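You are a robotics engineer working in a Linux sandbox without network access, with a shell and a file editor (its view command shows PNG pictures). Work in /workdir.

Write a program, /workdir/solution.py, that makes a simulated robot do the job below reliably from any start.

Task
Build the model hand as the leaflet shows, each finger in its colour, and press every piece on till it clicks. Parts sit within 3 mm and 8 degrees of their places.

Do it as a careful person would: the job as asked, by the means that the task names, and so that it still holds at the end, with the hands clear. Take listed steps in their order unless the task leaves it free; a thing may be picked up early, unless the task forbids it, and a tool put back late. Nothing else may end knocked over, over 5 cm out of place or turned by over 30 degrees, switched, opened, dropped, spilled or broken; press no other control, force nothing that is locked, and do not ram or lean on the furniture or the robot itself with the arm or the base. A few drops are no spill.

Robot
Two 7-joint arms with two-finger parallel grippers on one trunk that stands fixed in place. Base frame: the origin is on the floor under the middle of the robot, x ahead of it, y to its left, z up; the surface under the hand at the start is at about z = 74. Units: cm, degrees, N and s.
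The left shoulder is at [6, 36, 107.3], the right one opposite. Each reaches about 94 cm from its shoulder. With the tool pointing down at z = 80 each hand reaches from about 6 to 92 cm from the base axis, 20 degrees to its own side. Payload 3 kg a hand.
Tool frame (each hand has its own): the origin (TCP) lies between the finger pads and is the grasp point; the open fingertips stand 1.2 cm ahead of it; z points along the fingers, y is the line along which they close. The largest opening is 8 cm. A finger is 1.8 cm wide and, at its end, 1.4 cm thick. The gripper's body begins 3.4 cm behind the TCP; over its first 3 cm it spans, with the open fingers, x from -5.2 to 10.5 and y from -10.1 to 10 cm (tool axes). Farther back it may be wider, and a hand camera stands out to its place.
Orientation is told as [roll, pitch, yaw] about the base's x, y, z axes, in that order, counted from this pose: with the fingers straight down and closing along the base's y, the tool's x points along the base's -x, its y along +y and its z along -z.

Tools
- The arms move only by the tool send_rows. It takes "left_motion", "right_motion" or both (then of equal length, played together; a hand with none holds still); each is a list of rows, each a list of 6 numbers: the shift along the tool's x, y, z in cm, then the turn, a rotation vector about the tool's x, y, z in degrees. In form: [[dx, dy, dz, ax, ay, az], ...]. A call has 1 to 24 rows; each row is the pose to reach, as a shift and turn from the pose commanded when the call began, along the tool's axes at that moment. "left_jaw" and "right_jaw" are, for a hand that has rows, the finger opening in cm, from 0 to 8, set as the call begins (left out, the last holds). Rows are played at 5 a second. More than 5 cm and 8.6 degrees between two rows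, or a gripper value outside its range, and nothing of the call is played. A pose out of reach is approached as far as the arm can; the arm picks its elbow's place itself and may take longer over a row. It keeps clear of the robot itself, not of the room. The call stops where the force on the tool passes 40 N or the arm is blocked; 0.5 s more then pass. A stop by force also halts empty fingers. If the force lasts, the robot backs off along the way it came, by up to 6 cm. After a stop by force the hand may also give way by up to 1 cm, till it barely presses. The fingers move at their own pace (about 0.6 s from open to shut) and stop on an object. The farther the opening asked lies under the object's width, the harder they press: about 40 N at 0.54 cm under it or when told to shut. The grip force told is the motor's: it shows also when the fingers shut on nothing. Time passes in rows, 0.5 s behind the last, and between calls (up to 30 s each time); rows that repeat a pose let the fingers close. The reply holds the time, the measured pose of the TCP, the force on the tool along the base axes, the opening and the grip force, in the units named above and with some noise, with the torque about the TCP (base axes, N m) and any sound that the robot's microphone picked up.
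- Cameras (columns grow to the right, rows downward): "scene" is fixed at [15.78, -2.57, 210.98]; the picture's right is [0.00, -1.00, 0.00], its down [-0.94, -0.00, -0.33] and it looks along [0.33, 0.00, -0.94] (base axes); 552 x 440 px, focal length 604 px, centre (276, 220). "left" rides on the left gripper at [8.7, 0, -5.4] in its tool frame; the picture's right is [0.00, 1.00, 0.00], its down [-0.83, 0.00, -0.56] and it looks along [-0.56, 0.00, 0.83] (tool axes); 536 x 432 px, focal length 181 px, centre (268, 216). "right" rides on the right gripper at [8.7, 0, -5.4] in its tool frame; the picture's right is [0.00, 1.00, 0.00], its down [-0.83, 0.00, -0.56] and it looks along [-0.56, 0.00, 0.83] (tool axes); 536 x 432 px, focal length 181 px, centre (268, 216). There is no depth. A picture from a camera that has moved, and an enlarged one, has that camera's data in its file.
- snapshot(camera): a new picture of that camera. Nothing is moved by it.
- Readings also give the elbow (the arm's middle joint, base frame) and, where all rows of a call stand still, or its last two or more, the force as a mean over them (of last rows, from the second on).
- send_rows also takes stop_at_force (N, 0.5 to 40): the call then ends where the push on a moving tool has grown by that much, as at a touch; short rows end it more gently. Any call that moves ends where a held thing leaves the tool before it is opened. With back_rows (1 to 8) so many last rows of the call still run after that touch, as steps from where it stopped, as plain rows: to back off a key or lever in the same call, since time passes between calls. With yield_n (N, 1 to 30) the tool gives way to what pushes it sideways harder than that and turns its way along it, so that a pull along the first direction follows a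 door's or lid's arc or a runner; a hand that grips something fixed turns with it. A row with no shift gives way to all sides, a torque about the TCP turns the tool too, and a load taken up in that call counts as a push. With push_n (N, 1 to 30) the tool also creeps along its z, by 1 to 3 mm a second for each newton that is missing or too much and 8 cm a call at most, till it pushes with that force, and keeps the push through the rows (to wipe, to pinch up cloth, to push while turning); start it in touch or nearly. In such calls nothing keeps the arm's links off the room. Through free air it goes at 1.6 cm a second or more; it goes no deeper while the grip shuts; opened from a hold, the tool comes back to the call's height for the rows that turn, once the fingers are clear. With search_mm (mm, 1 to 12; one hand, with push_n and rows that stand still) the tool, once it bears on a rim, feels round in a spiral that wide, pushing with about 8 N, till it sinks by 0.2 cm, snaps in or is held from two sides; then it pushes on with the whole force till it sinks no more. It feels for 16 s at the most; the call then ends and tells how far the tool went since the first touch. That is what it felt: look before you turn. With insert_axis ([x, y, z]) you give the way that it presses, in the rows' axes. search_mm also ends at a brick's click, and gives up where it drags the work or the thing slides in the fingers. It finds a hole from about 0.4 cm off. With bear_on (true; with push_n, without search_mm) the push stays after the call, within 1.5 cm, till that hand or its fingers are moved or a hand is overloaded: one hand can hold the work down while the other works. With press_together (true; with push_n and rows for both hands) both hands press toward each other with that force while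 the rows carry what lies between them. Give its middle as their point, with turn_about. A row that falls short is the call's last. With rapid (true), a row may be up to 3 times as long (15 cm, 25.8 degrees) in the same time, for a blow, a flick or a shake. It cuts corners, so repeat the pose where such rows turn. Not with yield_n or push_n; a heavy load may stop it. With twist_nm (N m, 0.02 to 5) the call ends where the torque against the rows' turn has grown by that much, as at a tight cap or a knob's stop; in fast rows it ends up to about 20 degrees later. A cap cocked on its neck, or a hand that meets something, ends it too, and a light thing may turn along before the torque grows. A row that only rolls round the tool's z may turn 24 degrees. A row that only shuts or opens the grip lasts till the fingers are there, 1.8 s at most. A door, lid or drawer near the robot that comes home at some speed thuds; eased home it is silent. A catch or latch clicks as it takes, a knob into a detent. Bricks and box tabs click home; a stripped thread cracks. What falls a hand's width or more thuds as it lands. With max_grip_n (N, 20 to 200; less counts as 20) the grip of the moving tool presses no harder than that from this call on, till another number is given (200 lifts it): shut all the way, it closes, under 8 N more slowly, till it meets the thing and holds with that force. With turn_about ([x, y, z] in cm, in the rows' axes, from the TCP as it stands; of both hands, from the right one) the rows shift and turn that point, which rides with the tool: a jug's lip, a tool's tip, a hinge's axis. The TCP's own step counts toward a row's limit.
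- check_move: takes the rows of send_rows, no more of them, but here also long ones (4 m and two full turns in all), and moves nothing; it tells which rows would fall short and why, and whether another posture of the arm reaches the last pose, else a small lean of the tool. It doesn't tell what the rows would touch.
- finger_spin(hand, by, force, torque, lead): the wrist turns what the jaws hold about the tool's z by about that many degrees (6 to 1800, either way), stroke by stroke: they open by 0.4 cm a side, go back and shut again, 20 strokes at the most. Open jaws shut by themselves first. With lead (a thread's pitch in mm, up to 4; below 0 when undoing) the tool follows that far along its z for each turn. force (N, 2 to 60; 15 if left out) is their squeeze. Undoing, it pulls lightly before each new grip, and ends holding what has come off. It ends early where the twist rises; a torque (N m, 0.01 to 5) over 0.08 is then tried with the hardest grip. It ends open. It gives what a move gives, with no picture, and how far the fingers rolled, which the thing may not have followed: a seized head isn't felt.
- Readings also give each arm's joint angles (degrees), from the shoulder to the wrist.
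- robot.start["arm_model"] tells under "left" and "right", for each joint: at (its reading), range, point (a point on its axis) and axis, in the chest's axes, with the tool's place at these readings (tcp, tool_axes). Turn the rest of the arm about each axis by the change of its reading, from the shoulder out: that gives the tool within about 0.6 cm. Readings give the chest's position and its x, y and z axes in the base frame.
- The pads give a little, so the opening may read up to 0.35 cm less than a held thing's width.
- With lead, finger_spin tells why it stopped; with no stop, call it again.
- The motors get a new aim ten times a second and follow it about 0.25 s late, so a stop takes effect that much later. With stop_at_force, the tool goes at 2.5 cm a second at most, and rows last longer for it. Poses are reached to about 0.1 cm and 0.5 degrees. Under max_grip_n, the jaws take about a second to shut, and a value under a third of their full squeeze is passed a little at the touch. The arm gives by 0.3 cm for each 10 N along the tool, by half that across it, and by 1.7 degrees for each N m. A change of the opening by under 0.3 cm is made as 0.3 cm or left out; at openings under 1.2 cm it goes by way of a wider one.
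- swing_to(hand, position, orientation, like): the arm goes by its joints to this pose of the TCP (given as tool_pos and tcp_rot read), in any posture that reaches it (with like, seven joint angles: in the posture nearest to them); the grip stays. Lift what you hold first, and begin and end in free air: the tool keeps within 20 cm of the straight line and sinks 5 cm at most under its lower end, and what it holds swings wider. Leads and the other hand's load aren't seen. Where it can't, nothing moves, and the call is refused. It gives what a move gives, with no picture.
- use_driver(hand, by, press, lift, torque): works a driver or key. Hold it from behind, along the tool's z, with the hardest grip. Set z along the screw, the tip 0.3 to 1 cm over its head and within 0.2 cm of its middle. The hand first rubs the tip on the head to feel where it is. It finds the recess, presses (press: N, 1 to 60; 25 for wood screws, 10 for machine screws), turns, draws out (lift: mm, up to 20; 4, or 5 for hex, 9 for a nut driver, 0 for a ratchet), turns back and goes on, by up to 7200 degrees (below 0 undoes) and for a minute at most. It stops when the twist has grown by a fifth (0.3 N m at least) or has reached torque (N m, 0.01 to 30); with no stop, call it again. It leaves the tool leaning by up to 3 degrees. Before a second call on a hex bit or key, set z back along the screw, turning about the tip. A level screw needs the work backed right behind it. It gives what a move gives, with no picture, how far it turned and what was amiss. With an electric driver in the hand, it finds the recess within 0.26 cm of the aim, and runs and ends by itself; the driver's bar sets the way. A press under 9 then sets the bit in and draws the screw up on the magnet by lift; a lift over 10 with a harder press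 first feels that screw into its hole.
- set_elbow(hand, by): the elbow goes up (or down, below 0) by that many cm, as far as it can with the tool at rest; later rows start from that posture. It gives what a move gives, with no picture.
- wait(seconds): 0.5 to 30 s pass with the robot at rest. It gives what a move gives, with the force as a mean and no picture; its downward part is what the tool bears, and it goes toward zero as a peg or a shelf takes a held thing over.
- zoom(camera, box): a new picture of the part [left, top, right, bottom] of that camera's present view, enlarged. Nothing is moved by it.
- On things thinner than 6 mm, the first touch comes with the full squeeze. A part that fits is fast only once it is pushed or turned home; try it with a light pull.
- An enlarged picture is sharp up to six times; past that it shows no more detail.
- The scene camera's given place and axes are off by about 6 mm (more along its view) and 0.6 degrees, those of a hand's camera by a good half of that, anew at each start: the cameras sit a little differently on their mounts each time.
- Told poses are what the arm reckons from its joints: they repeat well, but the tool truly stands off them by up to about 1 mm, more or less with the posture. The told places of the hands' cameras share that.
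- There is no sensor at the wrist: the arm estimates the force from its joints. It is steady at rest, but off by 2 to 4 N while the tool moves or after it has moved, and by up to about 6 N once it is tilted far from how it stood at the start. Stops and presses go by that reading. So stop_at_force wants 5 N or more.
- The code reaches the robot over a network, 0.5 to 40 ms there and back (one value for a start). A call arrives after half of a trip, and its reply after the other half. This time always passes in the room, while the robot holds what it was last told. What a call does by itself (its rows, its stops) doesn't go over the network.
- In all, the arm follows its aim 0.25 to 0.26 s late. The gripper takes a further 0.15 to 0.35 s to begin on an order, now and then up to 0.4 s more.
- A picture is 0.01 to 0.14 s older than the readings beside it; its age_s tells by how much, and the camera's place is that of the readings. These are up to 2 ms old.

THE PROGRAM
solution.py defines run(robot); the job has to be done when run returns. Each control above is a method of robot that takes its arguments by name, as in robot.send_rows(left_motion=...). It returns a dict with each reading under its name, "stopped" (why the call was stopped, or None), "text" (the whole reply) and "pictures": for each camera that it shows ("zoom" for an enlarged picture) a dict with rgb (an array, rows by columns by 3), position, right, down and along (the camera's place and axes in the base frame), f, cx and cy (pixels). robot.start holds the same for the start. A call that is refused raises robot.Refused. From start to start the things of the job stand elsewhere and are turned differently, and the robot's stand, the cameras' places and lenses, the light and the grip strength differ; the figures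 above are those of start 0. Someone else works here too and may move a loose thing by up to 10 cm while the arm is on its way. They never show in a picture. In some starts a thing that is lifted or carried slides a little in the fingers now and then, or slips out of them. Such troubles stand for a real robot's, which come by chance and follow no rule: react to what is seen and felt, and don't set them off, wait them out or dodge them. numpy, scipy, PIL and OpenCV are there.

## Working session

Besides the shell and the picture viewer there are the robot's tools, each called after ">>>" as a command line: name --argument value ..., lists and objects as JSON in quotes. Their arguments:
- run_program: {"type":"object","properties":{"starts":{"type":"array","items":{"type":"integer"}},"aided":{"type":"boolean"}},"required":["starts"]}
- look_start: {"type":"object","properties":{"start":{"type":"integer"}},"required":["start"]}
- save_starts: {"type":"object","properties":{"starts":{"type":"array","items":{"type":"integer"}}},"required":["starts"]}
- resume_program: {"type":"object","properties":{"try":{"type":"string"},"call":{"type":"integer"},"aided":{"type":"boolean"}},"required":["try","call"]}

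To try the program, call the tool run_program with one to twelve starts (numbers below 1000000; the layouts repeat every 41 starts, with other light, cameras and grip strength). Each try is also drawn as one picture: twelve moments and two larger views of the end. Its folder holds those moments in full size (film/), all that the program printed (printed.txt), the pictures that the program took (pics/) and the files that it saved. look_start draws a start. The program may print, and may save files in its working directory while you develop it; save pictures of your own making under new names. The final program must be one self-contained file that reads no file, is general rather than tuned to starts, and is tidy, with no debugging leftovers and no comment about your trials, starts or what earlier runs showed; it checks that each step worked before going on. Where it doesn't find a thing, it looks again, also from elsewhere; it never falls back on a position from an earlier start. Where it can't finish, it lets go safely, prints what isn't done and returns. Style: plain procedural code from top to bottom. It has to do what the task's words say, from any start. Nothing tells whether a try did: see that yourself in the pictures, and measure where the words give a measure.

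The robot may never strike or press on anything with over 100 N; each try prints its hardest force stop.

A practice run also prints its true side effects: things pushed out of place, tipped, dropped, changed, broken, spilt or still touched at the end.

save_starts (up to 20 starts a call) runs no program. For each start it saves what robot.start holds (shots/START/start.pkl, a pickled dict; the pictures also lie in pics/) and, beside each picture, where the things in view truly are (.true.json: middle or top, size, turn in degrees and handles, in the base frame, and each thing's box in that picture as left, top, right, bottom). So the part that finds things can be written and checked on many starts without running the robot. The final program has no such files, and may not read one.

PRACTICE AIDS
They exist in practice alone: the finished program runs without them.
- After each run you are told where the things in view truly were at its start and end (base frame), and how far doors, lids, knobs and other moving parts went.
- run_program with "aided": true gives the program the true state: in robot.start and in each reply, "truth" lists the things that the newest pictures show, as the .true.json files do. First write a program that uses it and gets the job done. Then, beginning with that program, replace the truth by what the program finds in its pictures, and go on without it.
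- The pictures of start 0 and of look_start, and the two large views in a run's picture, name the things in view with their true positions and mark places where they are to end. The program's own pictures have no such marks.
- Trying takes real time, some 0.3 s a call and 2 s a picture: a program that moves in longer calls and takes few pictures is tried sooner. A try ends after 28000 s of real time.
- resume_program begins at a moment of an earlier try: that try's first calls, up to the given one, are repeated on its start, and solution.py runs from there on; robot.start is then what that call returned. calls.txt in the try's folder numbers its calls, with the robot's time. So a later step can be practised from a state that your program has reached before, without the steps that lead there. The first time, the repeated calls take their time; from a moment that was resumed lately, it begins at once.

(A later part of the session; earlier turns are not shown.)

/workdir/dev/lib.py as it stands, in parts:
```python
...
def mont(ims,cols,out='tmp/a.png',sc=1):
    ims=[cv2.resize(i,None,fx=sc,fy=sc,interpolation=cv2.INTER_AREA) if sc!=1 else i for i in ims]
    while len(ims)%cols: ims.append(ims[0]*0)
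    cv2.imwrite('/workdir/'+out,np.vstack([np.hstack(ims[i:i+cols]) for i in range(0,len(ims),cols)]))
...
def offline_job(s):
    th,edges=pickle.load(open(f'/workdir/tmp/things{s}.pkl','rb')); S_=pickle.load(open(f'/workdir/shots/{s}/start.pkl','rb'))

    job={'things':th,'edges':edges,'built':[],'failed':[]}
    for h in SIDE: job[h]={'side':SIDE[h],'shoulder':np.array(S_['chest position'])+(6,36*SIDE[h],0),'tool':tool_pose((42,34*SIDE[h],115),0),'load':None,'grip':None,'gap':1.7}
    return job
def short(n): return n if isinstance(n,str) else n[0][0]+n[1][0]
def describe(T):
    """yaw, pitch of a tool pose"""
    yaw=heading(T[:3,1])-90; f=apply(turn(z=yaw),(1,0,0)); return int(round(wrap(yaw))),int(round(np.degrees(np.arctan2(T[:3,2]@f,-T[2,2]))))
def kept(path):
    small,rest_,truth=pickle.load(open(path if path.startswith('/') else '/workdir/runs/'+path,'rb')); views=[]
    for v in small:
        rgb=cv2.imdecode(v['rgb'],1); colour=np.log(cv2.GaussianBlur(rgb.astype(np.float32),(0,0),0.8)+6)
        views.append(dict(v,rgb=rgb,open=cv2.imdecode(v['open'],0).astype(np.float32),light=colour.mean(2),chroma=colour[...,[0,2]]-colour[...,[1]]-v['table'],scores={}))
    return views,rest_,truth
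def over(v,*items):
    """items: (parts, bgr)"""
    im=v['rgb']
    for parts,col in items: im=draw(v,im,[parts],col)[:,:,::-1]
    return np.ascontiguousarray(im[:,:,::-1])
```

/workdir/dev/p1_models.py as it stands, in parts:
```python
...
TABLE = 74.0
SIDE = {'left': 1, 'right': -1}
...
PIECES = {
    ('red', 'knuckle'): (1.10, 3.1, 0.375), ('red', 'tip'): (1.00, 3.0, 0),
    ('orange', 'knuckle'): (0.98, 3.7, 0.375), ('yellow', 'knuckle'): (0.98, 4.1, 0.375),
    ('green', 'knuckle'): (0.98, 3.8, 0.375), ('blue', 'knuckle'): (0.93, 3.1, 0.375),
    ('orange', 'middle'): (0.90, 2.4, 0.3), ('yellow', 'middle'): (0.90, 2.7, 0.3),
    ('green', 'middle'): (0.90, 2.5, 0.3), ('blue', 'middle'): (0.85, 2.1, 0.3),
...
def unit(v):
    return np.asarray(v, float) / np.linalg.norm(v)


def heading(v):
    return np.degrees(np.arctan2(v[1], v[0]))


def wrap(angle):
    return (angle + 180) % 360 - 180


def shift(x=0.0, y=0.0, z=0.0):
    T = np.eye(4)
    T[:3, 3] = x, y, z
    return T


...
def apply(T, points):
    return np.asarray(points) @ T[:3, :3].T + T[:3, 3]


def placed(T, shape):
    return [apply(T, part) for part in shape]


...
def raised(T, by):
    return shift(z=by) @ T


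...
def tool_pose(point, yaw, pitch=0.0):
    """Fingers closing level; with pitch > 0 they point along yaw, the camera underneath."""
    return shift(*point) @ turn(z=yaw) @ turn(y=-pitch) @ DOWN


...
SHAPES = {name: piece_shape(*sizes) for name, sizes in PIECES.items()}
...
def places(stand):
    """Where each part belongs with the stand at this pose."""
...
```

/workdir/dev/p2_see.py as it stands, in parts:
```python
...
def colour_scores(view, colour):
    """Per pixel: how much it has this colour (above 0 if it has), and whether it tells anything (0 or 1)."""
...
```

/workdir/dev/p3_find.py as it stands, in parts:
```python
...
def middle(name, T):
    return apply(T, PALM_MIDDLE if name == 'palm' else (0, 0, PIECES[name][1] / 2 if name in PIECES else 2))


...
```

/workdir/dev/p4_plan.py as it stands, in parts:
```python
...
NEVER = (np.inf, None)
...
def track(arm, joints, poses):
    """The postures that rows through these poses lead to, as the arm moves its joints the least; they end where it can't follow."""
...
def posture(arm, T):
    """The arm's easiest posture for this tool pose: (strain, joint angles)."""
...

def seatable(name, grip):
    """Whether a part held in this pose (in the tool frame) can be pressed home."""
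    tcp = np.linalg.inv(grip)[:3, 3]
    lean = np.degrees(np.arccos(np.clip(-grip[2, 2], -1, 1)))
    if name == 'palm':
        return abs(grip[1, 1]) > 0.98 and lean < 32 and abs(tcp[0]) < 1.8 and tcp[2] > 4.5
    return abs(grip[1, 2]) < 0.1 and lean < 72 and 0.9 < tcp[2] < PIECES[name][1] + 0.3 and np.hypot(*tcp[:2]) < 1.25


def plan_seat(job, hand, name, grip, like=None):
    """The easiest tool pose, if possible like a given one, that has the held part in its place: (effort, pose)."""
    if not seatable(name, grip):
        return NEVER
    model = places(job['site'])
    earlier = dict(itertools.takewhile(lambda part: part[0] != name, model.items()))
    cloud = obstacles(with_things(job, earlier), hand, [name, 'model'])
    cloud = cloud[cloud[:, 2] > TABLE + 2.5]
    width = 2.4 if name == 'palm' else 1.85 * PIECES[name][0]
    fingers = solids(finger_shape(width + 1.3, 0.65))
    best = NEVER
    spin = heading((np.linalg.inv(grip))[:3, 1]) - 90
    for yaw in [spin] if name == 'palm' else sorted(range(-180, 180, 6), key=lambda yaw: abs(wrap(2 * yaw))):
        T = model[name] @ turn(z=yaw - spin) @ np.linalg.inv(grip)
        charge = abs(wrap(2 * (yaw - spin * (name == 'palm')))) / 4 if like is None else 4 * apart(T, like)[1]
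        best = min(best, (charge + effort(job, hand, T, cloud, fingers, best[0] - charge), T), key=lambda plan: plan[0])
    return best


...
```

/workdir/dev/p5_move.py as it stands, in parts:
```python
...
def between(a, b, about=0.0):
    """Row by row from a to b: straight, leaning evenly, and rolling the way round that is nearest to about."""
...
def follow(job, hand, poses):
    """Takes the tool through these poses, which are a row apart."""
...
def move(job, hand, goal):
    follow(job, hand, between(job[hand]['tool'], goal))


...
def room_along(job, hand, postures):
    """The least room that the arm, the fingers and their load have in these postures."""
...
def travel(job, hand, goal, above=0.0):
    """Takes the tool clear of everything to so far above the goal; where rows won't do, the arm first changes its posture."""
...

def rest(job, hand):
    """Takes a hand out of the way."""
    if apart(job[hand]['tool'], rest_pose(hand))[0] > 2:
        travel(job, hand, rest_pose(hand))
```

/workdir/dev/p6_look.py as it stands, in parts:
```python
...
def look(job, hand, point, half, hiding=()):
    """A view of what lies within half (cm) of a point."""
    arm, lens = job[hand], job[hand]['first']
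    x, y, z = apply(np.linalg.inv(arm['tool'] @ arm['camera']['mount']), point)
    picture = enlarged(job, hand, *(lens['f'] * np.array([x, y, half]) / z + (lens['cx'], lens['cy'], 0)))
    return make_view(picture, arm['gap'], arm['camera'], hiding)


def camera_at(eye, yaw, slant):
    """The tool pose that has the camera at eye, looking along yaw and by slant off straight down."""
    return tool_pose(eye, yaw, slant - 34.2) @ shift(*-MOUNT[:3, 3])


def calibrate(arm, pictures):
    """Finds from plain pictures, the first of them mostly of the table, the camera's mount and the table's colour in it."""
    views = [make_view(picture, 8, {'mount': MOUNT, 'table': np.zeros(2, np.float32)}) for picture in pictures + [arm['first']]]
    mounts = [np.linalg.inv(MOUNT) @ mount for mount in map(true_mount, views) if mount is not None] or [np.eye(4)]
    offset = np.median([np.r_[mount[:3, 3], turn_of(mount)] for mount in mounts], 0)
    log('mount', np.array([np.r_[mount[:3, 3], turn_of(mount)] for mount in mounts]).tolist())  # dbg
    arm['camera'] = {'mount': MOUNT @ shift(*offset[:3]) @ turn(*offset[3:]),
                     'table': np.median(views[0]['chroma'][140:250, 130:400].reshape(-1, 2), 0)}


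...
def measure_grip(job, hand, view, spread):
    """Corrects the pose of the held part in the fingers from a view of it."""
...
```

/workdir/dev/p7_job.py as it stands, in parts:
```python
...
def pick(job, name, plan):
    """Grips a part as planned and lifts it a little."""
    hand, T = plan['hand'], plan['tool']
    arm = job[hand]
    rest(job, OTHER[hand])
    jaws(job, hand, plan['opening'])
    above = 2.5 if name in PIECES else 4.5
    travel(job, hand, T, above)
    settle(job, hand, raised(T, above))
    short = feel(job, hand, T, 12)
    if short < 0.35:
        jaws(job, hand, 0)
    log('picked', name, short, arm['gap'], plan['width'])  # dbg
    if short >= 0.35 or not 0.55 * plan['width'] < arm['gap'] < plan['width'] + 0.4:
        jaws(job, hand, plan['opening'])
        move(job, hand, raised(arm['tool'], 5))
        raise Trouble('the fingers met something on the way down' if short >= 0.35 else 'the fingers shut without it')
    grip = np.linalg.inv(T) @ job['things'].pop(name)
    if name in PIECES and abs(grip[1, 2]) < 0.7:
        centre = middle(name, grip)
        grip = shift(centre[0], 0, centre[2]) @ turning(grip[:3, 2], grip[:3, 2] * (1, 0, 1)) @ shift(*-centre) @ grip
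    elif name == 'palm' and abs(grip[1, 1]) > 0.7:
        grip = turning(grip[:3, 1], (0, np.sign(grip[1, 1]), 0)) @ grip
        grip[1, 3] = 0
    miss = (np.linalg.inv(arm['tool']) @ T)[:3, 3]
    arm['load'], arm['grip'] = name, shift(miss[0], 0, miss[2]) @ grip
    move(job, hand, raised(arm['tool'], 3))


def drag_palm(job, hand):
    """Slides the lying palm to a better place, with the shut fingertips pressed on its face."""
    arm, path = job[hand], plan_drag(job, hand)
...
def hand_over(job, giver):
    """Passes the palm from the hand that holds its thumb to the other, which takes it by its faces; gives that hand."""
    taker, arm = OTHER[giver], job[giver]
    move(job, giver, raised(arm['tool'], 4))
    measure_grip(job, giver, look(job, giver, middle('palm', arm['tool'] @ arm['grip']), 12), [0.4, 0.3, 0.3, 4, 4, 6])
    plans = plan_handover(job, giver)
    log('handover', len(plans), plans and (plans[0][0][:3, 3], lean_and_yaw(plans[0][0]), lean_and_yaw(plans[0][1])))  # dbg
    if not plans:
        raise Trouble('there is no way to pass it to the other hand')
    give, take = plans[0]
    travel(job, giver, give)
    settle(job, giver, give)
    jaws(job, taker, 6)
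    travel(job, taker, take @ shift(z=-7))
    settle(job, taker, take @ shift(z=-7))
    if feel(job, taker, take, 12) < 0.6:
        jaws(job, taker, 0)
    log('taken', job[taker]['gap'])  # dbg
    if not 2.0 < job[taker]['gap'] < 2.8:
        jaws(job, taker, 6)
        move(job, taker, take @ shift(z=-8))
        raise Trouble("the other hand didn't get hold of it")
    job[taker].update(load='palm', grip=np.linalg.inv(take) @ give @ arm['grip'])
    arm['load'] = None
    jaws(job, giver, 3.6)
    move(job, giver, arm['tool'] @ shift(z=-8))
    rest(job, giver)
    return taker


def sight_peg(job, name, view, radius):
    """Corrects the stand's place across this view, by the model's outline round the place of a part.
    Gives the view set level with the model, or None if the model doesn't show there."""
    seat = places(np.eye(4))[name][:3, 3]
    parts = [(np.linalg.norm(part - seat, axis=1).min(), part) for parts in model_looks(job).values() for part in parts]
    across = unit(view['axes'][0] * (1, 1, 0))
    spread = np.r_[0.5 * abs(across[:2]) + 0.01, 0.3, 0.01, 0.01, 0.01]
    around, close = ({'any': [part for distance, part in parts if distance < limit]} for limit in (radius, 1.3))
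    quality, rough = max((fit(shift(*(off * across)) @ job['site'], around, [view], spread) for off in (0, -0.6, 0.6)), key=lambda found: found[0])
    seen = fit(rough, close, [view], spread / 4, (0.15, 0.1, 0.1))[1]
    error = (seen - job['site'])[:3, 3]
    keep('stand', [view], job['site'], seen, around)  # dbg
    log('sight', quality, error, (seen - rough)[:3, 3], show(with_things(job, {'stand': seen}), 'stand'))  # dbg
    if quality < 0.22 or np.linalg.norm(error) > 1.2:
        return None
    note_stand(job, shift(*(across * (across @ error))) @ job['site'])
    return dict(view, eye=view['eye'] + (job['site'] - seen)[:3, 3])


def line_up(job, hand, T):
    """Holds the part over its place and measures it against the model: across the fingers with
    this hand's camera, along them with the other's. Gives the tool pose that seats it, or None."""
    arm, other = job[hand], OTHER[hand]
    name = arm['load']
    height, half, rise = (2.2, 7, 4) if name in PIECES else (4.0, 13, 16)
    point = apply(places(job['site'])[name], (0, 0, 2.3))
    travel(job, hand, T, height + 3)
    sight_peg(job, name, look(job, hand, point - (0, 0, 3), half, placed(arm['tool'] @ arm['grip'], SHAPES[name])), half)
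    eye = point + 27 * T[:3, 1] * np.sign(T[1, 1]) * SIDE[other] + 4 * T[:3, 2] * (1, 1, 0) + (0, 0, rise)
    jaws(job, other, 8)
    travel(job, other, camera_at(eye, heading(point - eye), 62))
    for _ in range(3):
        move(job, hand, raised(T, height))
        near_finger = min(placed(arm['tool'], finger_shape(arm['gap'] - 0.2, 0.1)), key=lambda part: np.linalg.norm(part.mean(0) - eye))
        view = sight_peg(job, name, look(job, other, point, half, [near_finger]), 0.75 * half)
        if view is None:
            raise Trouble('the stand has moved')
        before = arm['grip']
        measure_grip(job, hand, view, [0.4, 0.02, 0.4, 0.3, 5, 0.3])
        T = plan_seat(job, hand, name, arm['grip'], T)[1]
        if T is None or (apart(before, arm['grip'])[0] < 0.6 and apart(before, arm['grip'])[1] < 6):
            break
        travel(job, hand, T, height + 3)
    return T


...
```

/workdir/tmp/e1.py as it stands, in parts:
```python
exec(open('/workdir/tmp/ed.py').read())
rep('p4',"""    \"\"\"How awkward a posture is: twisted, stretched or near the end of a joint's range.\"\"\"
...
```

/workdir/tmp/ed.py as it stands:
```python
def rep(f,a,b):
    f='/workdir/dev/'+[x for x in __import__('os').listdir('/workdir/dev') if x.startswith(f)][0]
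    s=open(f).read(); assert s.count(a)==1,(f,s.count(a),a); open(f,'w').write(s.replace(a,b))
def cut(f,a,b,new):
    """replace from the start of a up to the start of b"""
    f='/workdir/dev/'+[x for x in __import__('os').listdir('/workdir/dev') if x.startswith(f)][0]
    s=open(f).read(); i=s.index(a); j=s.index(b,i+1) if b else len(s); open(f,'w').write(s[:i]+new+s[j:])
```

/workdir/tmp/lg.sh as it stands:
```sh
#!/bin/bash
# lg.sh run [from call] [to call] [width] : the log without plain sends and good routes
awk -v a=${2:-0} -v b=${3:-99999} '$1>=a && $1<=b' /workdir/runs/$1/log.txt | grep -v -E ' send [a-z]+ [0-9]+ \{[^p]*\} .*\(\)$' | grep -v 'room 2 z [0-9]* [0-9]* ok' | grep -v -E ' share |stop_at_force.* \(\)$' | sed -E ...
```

```bash
cd /workdir && ls runs/029_start42 | tr '\n' ' ' && bash tmp/lg.sh 029_start42 0 9999 230 | grep -v -E ' (sight|lowered|neighbour) ' | head -150
```

```text
c01.pkl c02.pkl c03.pkl c04.pkl c05.pkl c06.pkl c07.pkl calls.txt film film.png k025_survey.pkl k033_inspect.pkl k058_inspect.pkl k066_grip.pkl k099_survey.pkl k105_inspect.pkl k113_grip.pkl k134_stand.pkl k139_grip.pkl k139_stand.pkl k160_inspect.pkl k182_inspect.pkl k196_stand.pkl k200_grip.pkl k200_stand.pkl k228_survey.pkl k242_inspect.pkl k255_stand.pkl k259_grip.pkl k259_stand.pkl k277_inspect.pkl k289_stand.pkl k293_grip.pkl k293_stand.pkl k310_inspect.pkl k324_stand.pkl k329_grip.pkl k329_stand.pkl k342_inspect.pkl k356_stand.pkl k387_survey.pkl k395_inspect.pkl k405_stand.pkl k409_grip.pkl k409_stand.pkl k431_inspect.pkl k446_stand.pkl k450_grip.pkl k450_stand.pkl k464_inspect.pkl k477_stand.pkl k482_grip.pkl k482_stand.pkl k500_inspect.pkl k536_survey.pkl k560_survey.pkl k584_survey.pkl k608_survey.pkl log.txt pics printed.txt solution.py t066.pkl t205.pkl t357.pkl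 t510.pkl t536.pkl t560.pkl t584.pkl t608.pkl 2 t4 r3 route left roll 180 room 0 z None 1 [-20 -41 27 134 18 63 111]
2 t4 r3 route left roll -180 room 0.60 z 102 4 [24 -24 -9 160 -50 15 -120]
8 t11 r13 route left roll 0 room 1.00 z 103 10 [34 16 -23 119 -6 13 -160]
13 t14 r19 mount ((0.07 0.41 0.60 0.02 0.04 0.03) (0.08 0.41 0.62 0.03 -0.01 -0.06) (0.08 0.41 0.63 0.00 0.02 0.04))
25 t23 r35 mount ((0.32 0.27 -0.82 0.02 -0.04 -0.09) (0.32 0.27 -0.81 0.03 -0.00 -0.04) (0.32 0.26 -0.79 0.02 0.03 0.03))
25 t23 r38 s (0.11 0.62)
25 t23 r39 palm (0.75 0.00)
25 t23 r42 surveyed {near:26.50 left:63.25 right:-56.75} ((leaflet [87. 9.5 77.8] 2 0) (long board [68.5 23.51 77.8 ] 90 0) (short board [58.72 -23.94 77.8 ] 64 0) (stand [53.98 3.56 77.8 ] -95 0 err [-0.02 0.16 0. ] -95.00 0) (ra
25 t23 r42 site 8.02 [48. 0.]
25 t23 r51 plan stand 4.52 (left (-95 0) 5.04)
33 t47 r70 inspected stand 0.81 [0.03 0.17] ((stand [53.95 3.55 77.8 ] -95 0 err [-0.05 0.15 0. ] -95.00 0))
33 t47 r70 plan stand 4.45 (left (-95 0) 5.04)
41 t56 r77 picked stand 0.10 3.74 3.64
47 t64 r86 send left 1 {stop_at_force:8} [48.08 -0.12 79.2 ] off [0.56 0.32] 3.74 [52 30 -11 125 12 26 32] ( touch1
49 t66 r97 STEP 15
49 t66 r97 plan palm 223.06 (right (-22 0) 3.67)
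58 t85 r115 inspected palm 0.87 [0.15 0.28] ((palm [81.45 -31.89 75.2 ] 134 90 err [-0.05 0.11 -0. ] 133.00 90))
58 t85 r115 plan palm 222.84 (right (-21 0) 3.67)
63 t92 r121 picked palm 0.10 2.20 2.27
66 t94 r125 grip palm 0.00 16 [0.1 0.12 0.12] [-0.84 0.12 1.99] ((palm [81.49 -31.89 82.05] 132 90 err [-0.01 0.11 -0.05] 132.00 90))
66 t94 r125 TROUBLE palm it doesn't show in the fingers as it should
66 t94 r125 measure_grip:1358 < hand_over:1472 < add_part:1615 < do_step:1639
66 t94 r126 aside palm 545.19 ([48.51 -22.27 75.41] (-19 0))
71 t101 r135 send right 1 {stop_at_force:8} [48.55 -22.31 75.41] off [0.5 0.21] 2.20 [17 25 0 145 0 10 36] ( touch1
99 t124 r175 s (0.13 0.58)
99 t124 r176 palm (0.71 0.00 0.00)
99 t124 r179 surveyed {near:26.50 left:63.25 right:-56.75} ((leaflet [87. 10. 77.8] 2 0) (long board [68.5 23.58 77.8 ] 90 0) (short board [58.68 -23.86 77.8 ] 64 0) (rack [81.44 -20.13 77.8 ] 90 0) (rt [70.12 -10.89 74.97] 146 90
99 t124 r179 plan palm 200.88 (right (159 0) 3.67)
105 t135 r186 inspected palm 0.87 [0.04 0.18] ((palm [45.47 -17.62 75.2 ] 135 90 err [-0.13 -0.02 -0. ] 134.00 90))
105 t135 r186 plan palm 200.91 (right (160 0) 3.67)
110 t141 r190 picked palm 0.05 2.20 2.27
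113 t143 r194 grip palm 0.49 16 [-0.26 -0.16 -0.06] [0.24 -1.04 2.11] ((palm [45.33 -17.61 82.21] 133 91 err [-0.17 0.19 0.01] 133.00 90))
113 t143 r195 handover 38 ([50.95 -6.68 101.19] ([-0.94 -0.5 0. ] -227.89) ([-51.62 73.72 0. ] -55.00))
124 t161 r211 taken 2.38
139 t179 r239 grip palm 0.73 1 [-0.07 -0. 0.12] [0.01 -0.13 -0.02] ((palm [46.57 -0.16 88.95] -1 0 err [-0.03 0.04 -0.15] -1.00 0))
141 t183 r242 send left 12 {stop_at_force:12} [48.9 -0.17 88.24] off [1.7 0.55] 2.38 [57 27 -22 110 24 64 -159] ( touch7
143 t186 r246 send left 12 {stop_at_force:12} [48.89 -0.26 88.31] off [1.77 0.5 ] 2.38 [57 27 -22 110 23 64 -159] ( touch7
145 t190 r251 send left 12 {stop_at_force:12} [48.85 -0.1 87.15] off [0.63 0.24] 2.38 [56 28 -21 110 24 62 -160] ( touch12
146 t193 r254 send left 8 {push_n:22 insert_axis:(0.34 -0.00 0.94)} [48.89 -0.09 87.1 ] off [0.06 0.36] 2.38 [56 28 -21 110 24 63 -160] ()
147 t195 r257 send left 8 {push_n:30 insert_axis:(0.34 -0.00 0.94)} [48.85 -0.12 87.03] off [0.09 0.42] 2.38 [56 28 -20 110 24 62 -160] (heard: snap)
147 t195 r257 pressed palm (179 20) [-0.02 0.02 -0.16] True
149 t198 r260 STEP 14
149 t198 r260 plan (red knuckle) 292.72 (left (-171 -24) 5.30)
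160 t208 r271 inspected (red knuckle) 1.00 [0.06 1.64] ((rk [76. 32.2 75.07] 189 90 err [-0.1 0. -0.03] -170.00 90))
160 t208 r272 plan (red knuckle) 298.00 (left (-171 -35) 5.30)
166 t216 r278 picked (red knuckle) 0.02 3.85 3.90
167 t216 r282 aside (red knuckle) 60.66 ([50.61 29.43 75.69] (-169 0))
175 t227 r296 plan (red knuckle) 34.58 (left (-79 20) 3.59)
182 t234 r303 inspected (red knuckle) 1.00 [0.12 25.05] ((rk [50.4 29.27 75.07] 192 90 err [-0.1 -0.03 -0.03] 7.00 89))
182 t234 r304 plan (red knuckle) 34.94 (left (-78 20) 3.59)
190 t242 r310 picked (red knuckle) 0.05 1.99 2.19
200 t256 r329 grip (red knuckle) 0.80 1 [-0.11 -0. -0.16] [-0. -5.56 -0. ] ((rk [41.4 -0.09 87.85] 96 6 err [-0.1 0.01 -0.05] -153.00 5))
202 t259 r333 aside (red knuckle) 66.40 ([50.38 29.6 75.66] (-79 14))
205 t265 r339 send left 24 {} [46.43 17.33 93.09] off [12.89 51.51] 0.00 [-35 -8 49 155 -77 -3 -26] (heard: thud stopped in row 14 (left hand): the held thing left the tool
205 t265 r339 TROUBLE (red knuckle) it slipped out of the fingers
205 t265 r339 send:1049 < follow:1057 < travel:1167 < put_down:1444 < set_aside:1465 < add_part:1618 < do_step:1639
228 t281 r372 surveyed {near:26.50 left:63.25 right:-56.75} ((leaflet [87. 3.5 77.8] 2 0) (long board [68.48 23.48 77.8 ] 90 0) (short board [58.71 -23.92 77.8 ] 64 0) (rack [81.5 -19.89 77.8 ] 90 0) (rt [70.09 -10.88 74.97] 145 9
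228 t281 r373 plan (red knuckle) 207.31 (left (95 20) 3.60)
230 t291 r380 route left roll -155 room 0 z None 1 [31 -20 -1 114 -13 96 -203]
230 t291 r381 route left roll 205 room 0 z None 1 [-16 -28 42 118 1 92 115]
233 t297 r385 swing left [42.96 15.69 98.07] [-72. 23. 109. 138. -37. 71. -204.] [-70. 24. 108. 138. -39. 72. -203.]
242 t302 r391 inspected (red knuckle) 1.00 [0.11 1.7 ] ((rk [48.26 15.72 75.07] 6 90 err [-0.14 0.02 -0.03] -171.00 89))
242 t302 r392 plan (red knuckle) 202.91 (left (96 20) 3.60)
250 t312 r400 picked (red knuckle) 0.04 1.99 2.20
251 t313 r401 route left roll 84 room 0.80 z 91 7 [-46 25 80 131 -43 68 -203]
259 t323 r419 grip (red knuckle) 0.81 1 [-0.06 -0. -0.05] [-0. -3.02 -0. ] ((rk [41.36 -0.03 87.92] 87 3 err [-0.04 0.07 -0.08] -18.00 2))
261 t325 r424 aside (red knuckle) 66.44 ([50.38 29.62 75.65] (-79 17))
270 t342 r447 plan (red knuckle) 34.59 (left (-79 20) 3.60)
277 t346 r453 inspected (red knuckle) 1.00 [0.08 15.73] ((rk [50.38 29.45 75.07] 191 90 err [-0.12 0.05 -0.03] 14.00 89))
277 t346 r454 plan (red knuckle) 34.68 (left (-79 20) 3.59)
283 t353 r459 picked (red knuckle) 0.04 1.99 2.19
293 t366 r480 grip (red knuckle) 0.80 1 [0.04 -0. -0. ] [-0. -1.52 -0. ] ((rk [41.52 0.02 87.96] 88 1 err [-0.08 0.02 -0.04] -23.00 1))
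295 t370 r485 send left 9 {stop_at_force:12} [40.92 0. 86.18] off [0.87 0.39] 1.99 [11 28 49 145 -121 81 -25] ( touch7
296 t372 r489 send left 8 {push_n:22 insert_axis:(-0.95 0.00 0.32)} [40.89 -0.01 85.88] off [0.3 0.92] 1.99 [12 29 48 144 -121 83 -24] (heard: snap)
296 t372 r489 pressed (red knuckle) (179 -72) [-0.04 -0.02 -0.08] True
298 t375 r493 STEP 13
298 t375 r493 plan (red tip) 85.47 (right (-125 20) 3.40)
301 t381 r498 route right roll 138 room 0 z None 1 [24 35 -5 40 1 116 -183]
301 t381 r498 route right roll -222 room 0 z None 1 [21 46 0 20 -3 125 95]
304 t388 r504 swing right [58.02 -18.08 112. ] [-42. 37. 85. 95. -40. 103. -189.] [-42. 36. 84. 94. -39. 103. -190.]
310 t391 r510 inspected (red tip) 1.00 [0.23 2.92] ((rt [70.14 -10.66 74.97] 145 90 err [0.04 0.14 0.07] 146.00 92))
310 t391 r510 plan (red tip) 84.50 (right (-125 20) 3.40)
318 t400 r518 picked (red tip) 0.07 1.85 2.00
329 t413 r541 grip (red tip) 0.79 1 [0.08 0. -0.04] [-0. -1.13 -0.01] ((rt [41.6 0.03 90.71] 90 1 err [0. 0.03 0.11] 51.00 2))
331 t416 r546 send right 9 {stop_at_force:12} [40.79 0.04 89.47] off [1.16 0.26] 1.85 [-3 28 64 147 -119 83 -30] ( touch6
332 t418 r551 send right 8 {push_n:22 insert_axis:(-0.95 0.00 0.32)} [40.78 0.09 88.9 ] off [0.57 0.6 ] 1.82 [-2 29 62 147 -120 84 -29] (heard: snap)
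332 t418 r551 pressed (red tip) (179 -71) [-0.02 0.1 -0.06] True
334 t421 r555 STEP 12
334 t421 r555 plan (orange knuckle) 95.73 (left (-1 -24) 3.36)
342 t431 r568 inspected (orange knuckle) 1.00 [0.12 13.03] ((ok [69.98 13.6 75.85] 88 90 err [-0.12 0.1 0.05] 88.00 90))
342 t431 r568 plan (orange knuckle) 110.70 (left (-2 -24) 3.36)
350 t439 r575 picked (orange knuckle) 0.08 1.78 1.96
351 t440 r577 route left roll 145 room 0 z None 1 [22 59 -22 22 25 124 14]
357 t452 r596 route right roll -64 room 0 z None 1 [22 -50 24 170 37 34 -30]
357 t452 r596 route right roll 296 room 0 z None 1 [38 -35 -19 127 -7 76 -202]
357 t452 r596 TROUBLE (orange knuckle) out of reach for the right hand
357 t452 r596 swing:1142 < travel:1162 < line_up:1528 < press_on:1570 < add_part:1616 < do_step:1639
357 t452 r597 aside (orange knuckle) 47.67 ([50.27 28.59 75.59] (-119 -24))
387 t481 r653 surveyed {near:26.50 left:63.25 right:-56.75} ((leaflet [87. 9.5 77.8] 2 0) (long board [68.48 23.49 77.8 ] 90 0) (short board [58.72 -23.95 77.8 ] 64 0) (rack [81.44 -19.98 77.8 ] 90 0) (ot [55.91 36.15 74.8 ] 157 9
387 t481 r653 plan (orange knuckle) 17.91 (left (-119 -24) 3.36)
395 t495 r666 inspected (orange knuckle) 1.00 [0.1 1.4] ((ok [50.4 28.61 74.95] -28 90 err [-0.1 0.01 0.05] -29.00 90))
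395 t495 r666 plan (orange knuckle) 17.36 (left (-118 -24) 3.35)
401 t501 r671 picked (orange knuckle) 0.02 1.78 1.95
409 t508 r687 grip (orange knuckle) 0.70 1 [-0.02 -0. -0.04] [0.01 -0.93 -0. ] ((ok [44.85 -0.08 93.03] 112 1 err [-0.05 0.02 0.03] -54.00 1))
411 t512 r693 send left 9 {stop_at_force:12} [45.48 0.24 91.75] off [1.5 0.07] 1.78 [-6 35 34 111 38 79 -137] ( touch5
413 t514 r698 send left 9 {stop_at_force:12} [45.47 0.15 91.74] off [1.48 0.44] 1.78 [-6 35 34 111 38 78 -137] ( touch5
415 t518 r704 send left 9 {stop_at_force:12} [45.25 0.4 91.07] off [0.81 0.29] 1.78 [-6 35 34 111 38 78 -137] ( touch8
416 t520 r709 send left 8 {push_n:22 insert_axis:(0.91 -0.00 0.42)} [45.23 0.36 90.82] off [0.25 0.22] 1.78 [-6 36 34 111 37 78 -137] (heard: snap)
416 t520 r709 pressed (orange knuckle) (-145 65) [-0.13 0.09 -0.09] True
418 t522 r712 STEP 11
418 t522 r712 plan (yellow knuckle) 253.85 (left (158 -35) 4.07)
431 t536 r728 inspected (yellow knuckle) 1.00 [0.19 2.19] ((yk [83.11 2.41 74.95] 234 90 err [-0.09 0.01 0.05] -126.00 90))
431 t536 r729 plan (yellow knuckle) 256.93 (left (159 -35) 3.97)
440 t546 r737 picked (yellow knuckle) 0.07 1.78 2.57
450 t557 r756 grip (yellow knuckle) 0.77 1 [0.11 -0. 0. ] [0.01 0.84 0. ] ((yk [47.21 -0.11 93.47] -78 1 err [0.01 -0.01 -0.03] -83.00 1))
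452 t561 r764 send left 9 {stop_at_force:12} [47.7 -0.07 91.39] off [0.78 0.21] 1.78 [11 45 26 84 12 101 -145] ( touch8
453 t563 r770 send left 8 {push_n:22 insert_axis:(0.83 -0.00 0.56)} [47.73 -0.07 91.19] off [0.2 0.57] 1.78 [11 46 27 84 12 101 -145] (heard: snap)
453 t563 r770 pressed (yellow knuckle) (179 56) [0.01 -0.02 -0.07] True
455 t565 r773 STEP 10
455 t565 r774 plan (green knuckle) 125.24 (right (171 20) 3.29)
464 t576 r785 inspected (green knuckle) 1.00 [0.09 7.01] ((gk [72.43 -3.97 74.95] 81 90 err [-0.07 0.03 0.05] 81.00 90))
464 t576 r786 plan (green knuckle) 124.31 (right (171 20) 3.30)
470 t582 r791 picked (green knuckle) 0.05 1.78 1.90
482 t598 r822 grip (green knuckle) 0.77 1 [0.03 -0. 0.02] [-0. -0.49 -0. ] ((gk [49.29 -0.09 93.16] 250 1 err [-0.01 0.11 -0.04] -92.00 0))
484 t602 r829 send right 9 {stop_at_force:12} [50.04 -0.09 90.48] off [0.75 0.37] 1.78 [28 58 -2 62 33 124 28] (heard: snap touch8
484 t602 r829 pressed (green knuckle) (-1 -70) [0.04 0.03 0.1 ] True
486 t604 r832 STEP 9
486 t604 r833 plan (blue knuckle) 486.48 (right (-165 -24) 4.74)
488 t608 r836 route right roll -165 room 0 z None 1 [22 58 9 24 56 152 69]
500 t625 r853 inspected (blue knuckle) 1.00 [0.24 2.7 ] ((bk [89.26 -15.45 74.9 ] 210 90 err [-0.04 0.05 0. ] -150.00 89))
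500 t625 r854 plan (blue knuckle) 542.42 (right (-165 -24) 4.74)
507 t634 r862 picked (blue knuckle) 0.06 3.88 4.04
508 t635 r863 aside (blue knuckle) 33.49 ([47.82 -14.44 75.84] (-6 -1))
508 t635 r864 route right roll 159 room 0 z None 1 [7 54 18 38 -15 66 -177]
510 t638 r868 send right 6 {} [88.75 -15.65 95.27] off [3.06 0.51] 0.00 [5 55 15 61 -16 42 -175] (heard: thud stopped in row 5 (right hand): the held thing left the tool
510 t638 r868 TROUBLE (blue knuckle) it slipped out of the fingers
510 t638 r868 send:1049 < follow:1057 < travel:1167 < put_down:1444 < set_aside:1465 < add_part:1618 < do_step:1639
536 t659 r910 surveyed {near:26.50 left:63.25 right:-56.75} ((leaflet [87. 10. 77.8] 2 0) (long board [68.5 23.56 77.8 ] 90 0) (short board [58.68 -23.86 77.8 ] 64 0) (rack [81.44 -20.11 77.8 ] 90 0) (ot [55.93 36.19 74.8 ] 157 90
536 t659 r910 TROUBLE (blue knuckle) it doesn't show on the table
536 t659 r910 do_step:1635
560 t683 r947 surveyed {near:26.50 left:63.25 right:-56.75} ((leaflet [86.5 9.5 77.8] 0 0) (long board [68.49 23.47 77.8 ] 90 0) (short board [58.73 -23.91 77.8 ] 64 0) (rack [81.53 -19.92 77.8 ] 90 0) (ot [55.96 36.18 74.8 ] 156 
560 t683 r947 TROUBLE (blue knuckle) it doesn't show on the table
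560 t683 r947 do_step:1635
584 t707 r991 surveyed {near:26.50 left:63.25 right:-56.75} ((leaflet [86.5 9.5 77.8] 0 0) (long board [68.49 23.49 77.8 ] 90 0) (short board [58.71 -23.95 77.8 ] 64 0) (rack [81.4 -19.99 77.8 ] 90 0) (ot [55.93 36.16 74.8 ] 157 9
584 t707 r991 TROUBLE (blue knuckle) it doesn't show on the table
584 t707 r991 do_step:1635
608 t730 r1028 surveyed {near:26.50 left:63.25 right:-56.75} ((leaflet [87. 10. 77.8] 2 0) (long board [68.48 23.55 77.8 ] 90 0) (short board [58.67 -23.86 77.8 ] 64 0) (rack [81.43 -20.1 77.8 ] 90 0) (ot [55.91 36.2 74.8 ] 157 90
608 t730 r1028 TROUBLE (blue knuckle) it doesn't show on the table
608 t730 r1028 do_step:1635
```

View /workdir/runs/029_start42/film.png

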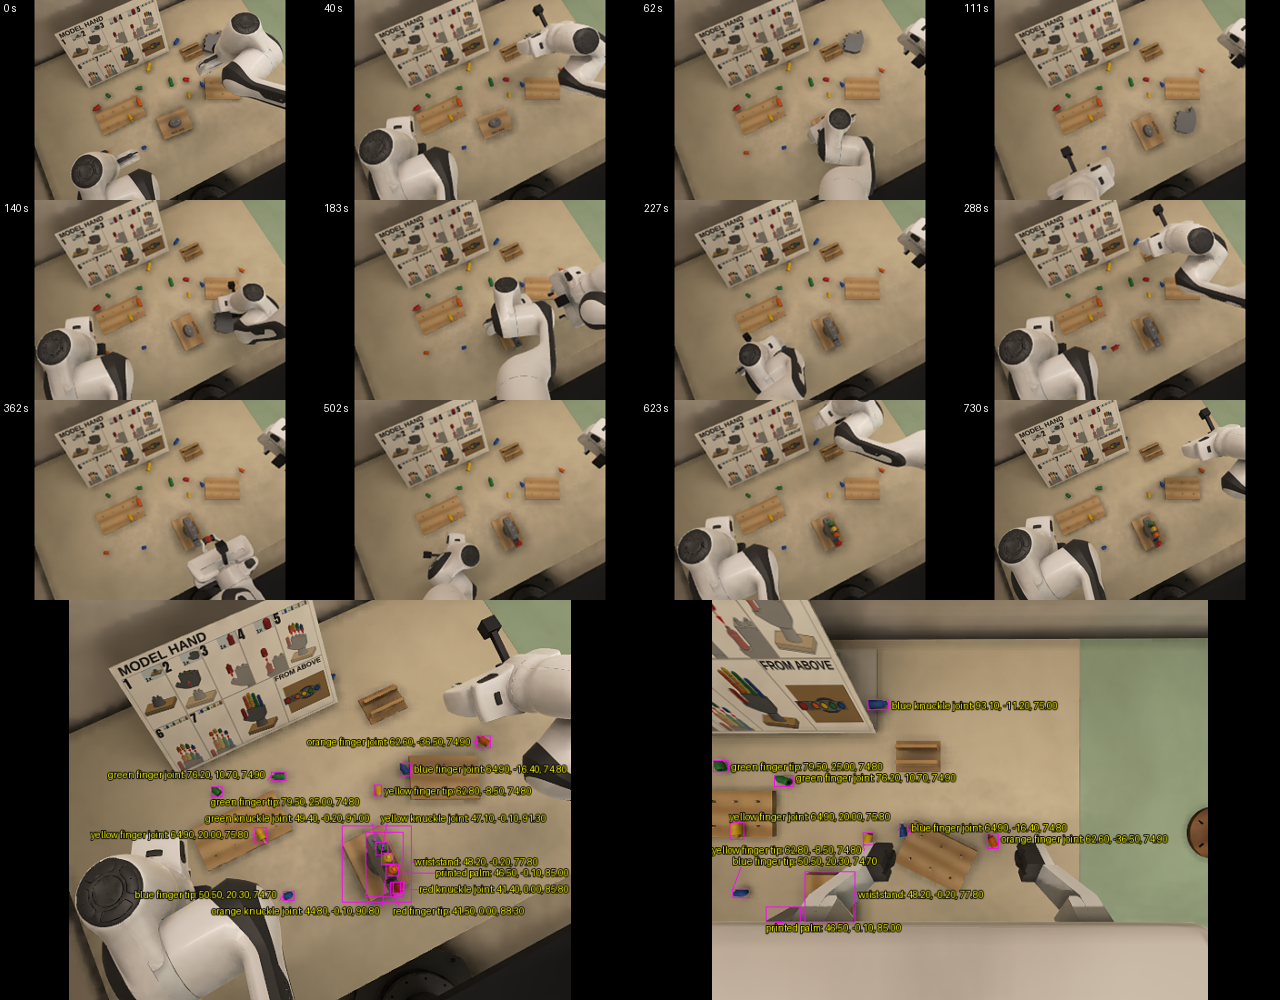

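```bash
cd /workdir && cat > tmp/t10.py <<'EOF'
exec(open('/workdir/dev/lib.py').read())
ims=[]
for k in ('k066','k113'):
    (v,),(name,g0,g1),tr=kept(f'029_start42/{k}_grip.pkl')
    ims.append(over(v,(placed(g0,SHAPES['palm']),(255,0,255))))
    w=dict(v,eye=np.array([0,0,TABLE+18.]))
    s,kn=colour_scores(w,'grey')
    ims.append(cv2.cvtColor(np.clip(128+40*s*kn,0,255).astype(np.uint8),cv2.COLOR_GRAY2BGR))
    print(v['f'])
mont(ims,2)
EOF
python tmp/t10.py; grep -h -B3 slipped runs/027_start4/log.txt | cut -c1-250
```

```text
181.4
295.5
129 t179 r234 aside (red knuckle) 55.12 ([44.57 28.93 75.67] (-45 -35))
129 t179 r234 route left roll 176 room 2 z 85 5 ok
131 t183 r239 send left 3 {} [80.15  3.73 84.64] off [0.06 0.1 ] 0.00 [   0   58   27   84  -26   12 -188] (stopped in row 3 (left hand): the held thing left the tool; the commanded pose is now the measured one)
131 t183 r239 TROUBLE (red knuckle) it slipped out of the fingers
```

View /workdir/tmp/a.png

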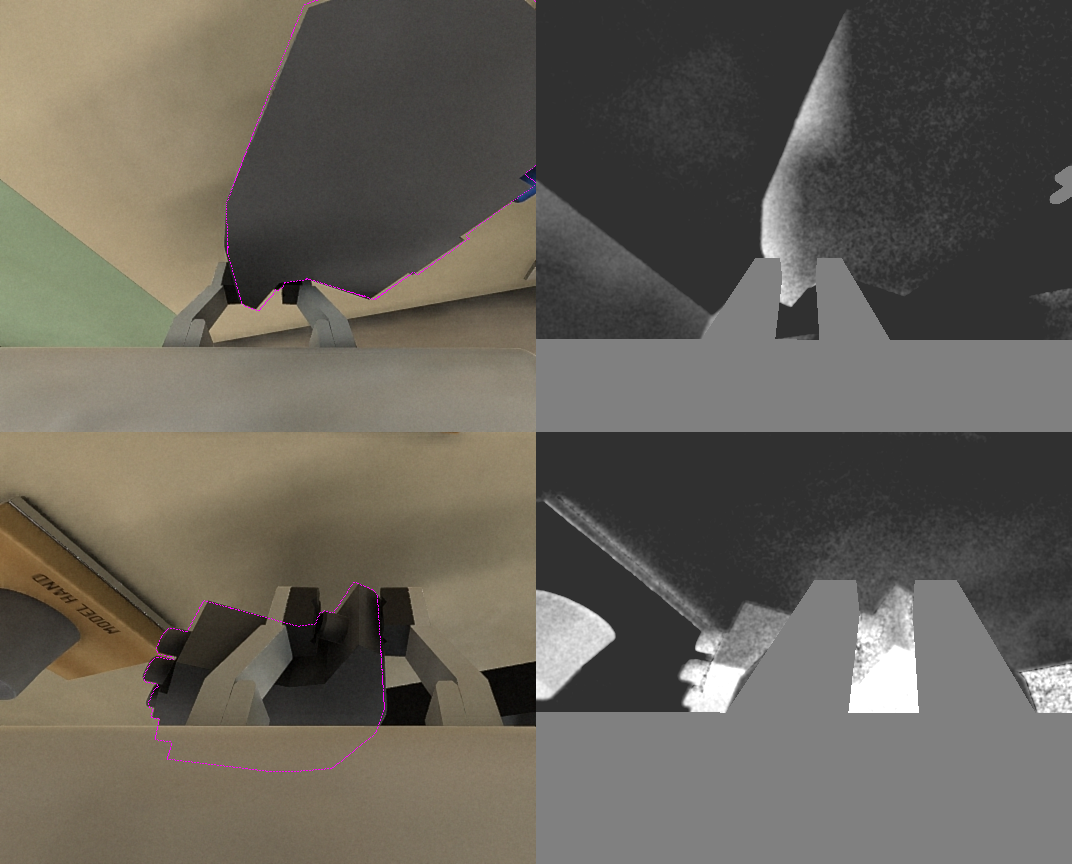

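```bash
cd /workdir && cat > tmp/e2.py <<'EOF'
exec(open('/workdir/tmp/ed.py').read())
cut('p4',"def seatable","def plan_seat",'''def seatable(name, grip, leeway=0.0):
    """Whether a part held in this pose (in the tool frame) can be pressed home; leeway (cm) widens the limits."""
    tcp = np.linalg.inv(grip)[:3, 3]
    lean = np.degrees(np.arccos(np.clip(-grip[2, 2], -1, 1))) - 50 * leeway
    if name == 'palm':
        return abs(grip[1, 1]) > 0.98 and lean < 32 and abs(tcp[0]) < 1.8 + 3 * leeway and tcp[2] > 4.5
    return (abs(grip[1, 2]) < 0.1 and lean < 72 and 0.9 - leeway < tcp[2] < PIECES[name][1] + 0.3 + leeway
            and np.hypot(*tcp[:2]) < 1.25 + leeway)


''')
rep('p4',"    if not seatable(name, grip):\n        return NEVER","    if not seatable(name, grip, 0.2):\n        return NEVER")
rep('p7',"""    move(job, giver, raised(arm['tool'], 4))
    measure_grip(job, giver, look(job, giver, middle('palm', arm['tool'] @ arm['grip']), 12), [0.4, 0.3, 0.3, 4, 4, 6])
""","")
rep('p7',"""    move(job, hand, raised(arm['tool'], 3))


def drag_palm""","""    move(job, hand, raised(arm['tool'], 3))
    draw_in(job, hand)


def drag_palm""")
rep('p5',"def rest(job, hand):",'''def draw_in(job, hand):
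    """Brings a hand that is far out toward its shoulder, as low over the table as there is room."""
    arm = job[hand]
    span = (arm['shoulder'] - arm['tool'][:3, 3]) * (1, 1, 0)
    beyond = np.linalg.norm(span) - 62
    for height in (0, 3, 6) if beyond > 4 else ():
        start = raised(arm['tool'], height)
        up, across = between(arm['tool'], start), between(start, shift(*(beyond * unit(span))) @ start)
        postures = track(arm, arm['joints'], up + across)[len(up):]
        if len(postures) == len(across) and room_along(job, hand, postures) > 0.8:
            follow(job, hand, up + across)
            return


def rest(job, hand):''')
rep('p7',"def sight_peg(job, name, view, radius):","def sight_peg(job, name, view, across, radius):")
rep('p7',"Corrects the stand's place across this view, by the model's outline round the place of a part.","Corrects the stand's place along a level direction across this view, by the model's outline round the place of a part.")
rep('p7',"    across = unit(view['axes'][0] * (1, 1, 0))\n","")
rep('p7',"placed(arm['tool'] @ arm['grip'], SHAPES[name])), half)","placed(arm['tool'] @ arm['grip'], SHAPES[name])), T[:3, 1], half)")
rep('p7',"""    travel(job, other, camera_at(eye, heading(point - eye), 62))
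""","""    travel(job, other, facing(job, other, eye, point))
""")
rep('p7',"look(job, other, point, half, [near_finger]), 0.75 * half)","look(job, other, point, half, [near_finger]), unit(np.cross(point - eye, (0, 0, 1))), 0.75 * half)")
rep('p6',"def calibrate(",'''def facing(job, hand, eye, point):
    """An easy tool pose that has the camera at eye and this point, about level with it, in the picture."""
    poses = {off: camera_at(eye, heading(point - eye) + off, 62) for off in range(-36, 37, 12)}
    return poses[min(poses, key=lambda off: 1.5 * abs(off) + posture(job[hand], poses[off])[0])]


def calibrate(''')
EOF
python tmp/e2.py; cat > tmp/t11.py <<'EOF'
exec(open('/workdir/dev/lib.py').read())
job=offline_job(1)
for X,Y in ((48,0),(40,8),(52,-8)):
  site=shift(X,Y,TABLE)
  for name in (('red','knuckle'),('blue','tip')):
    point=apply(places(site)[name],(0,0,2.3))
    for other in SIDE:
        out=[]
        for yaw in range(-75,76,15):
            T=tool_pose(point,yaw,0)
            eye=point+27*T[:3,1]*np.sign(T[1,1])*SIDE[other]+(0,0,4)
            P=facing(job,other,eye,point)
            out.append('%d:%.0f/%d'%(yaw,posture(job[other],P)[0],wrap(describe(P)[0]-heading(point-eye))))
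        print(X,Y,short(name),other,' '.join(out))
EOF
python tmp/t11.py
```

```text
48 0 rk left -75:5/0 -60:5/0 -45:6/0 -30:9/0 -15:18/0 0:66/0 15:68/36 30:103/12 45:128/0 60:137/12 75:151/0
48 0 rk right -75:151/0 -60:138/-12 -45:128/0 -30:103/-12 -15:68/-36 0:66/0 15:19/0 30:9/0 45:6/0 60:5/0 75:5/0
48 0 bt left -75:6/0 -60:4/0 -45:5/0 -30:5/0 -15:4/0 0:16/0 15:16/0 30:83/0 45:120/0 60:127/0 75:84/0
48 0 bt right -75:84/0 -60:128/0 -45:120/0 -30:83/0 -15:16/0 0:16/0 15:4/0 30:5/0 45:5/0 60:4/0 75:6/0
40 8 rk left -75:5/0 -60:7/0 -45:5/0 -30:26/0 -15:111/0 0:inf/-36 15:171/24 30:inf/-36 45:inf/-36 60:inf/-36 75:152/-24
40 8 rk right -75:129/0 -60:144/0 -45:107/24 -30:110/0 -15:78/-24 0:49/-36 15:40/0 30:14/0 45:9/0 60:8/0 75:7/0
40 8 bt left -75:5/0 -60:4/0 -45:5/0 -30:34/12 -15:8/0 0:49/0 15:142/0 30:inf/-36 45:inf/-36 60:inf/-36 75:inf/-36
40 8 bt right -75:37/0 -60:104/0 -45:127/0 -30:114/0 -15:70/0 0:11/0 15:23/0 30:9/0 45:7/0 60:5/0 75:6/0
52 -8 rk left -75:6/0 -60:5/0 -45:6/0 -30:7/0 -15:8/0 0:12/0 15:43/-12 30:37/12 45:45/-12 60:46/-24 75:19/-36
52 -8 rk right -75:137/0 -60:155/0 -45:140/0 -30:78/-36 -15:102/-12 0:45/0 15:14/0 30:9/0 45:5/0 60:4/0 75:3/0
52 -8 bt left -75:inf/-36 -60:56/0 -45:4/0 -30:5/0 -15:9/0 0:7/0 15:21/0 30:9/0 45:33/0 60:18/0 75:15/0
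52 -8 bt right -75:127/0 -60:141/0 -45:119/0 -30:60/0 -15:5/0 0:22/0 15:5/0 30:6/0 45:4/0 60:4/0 75:48/0
```

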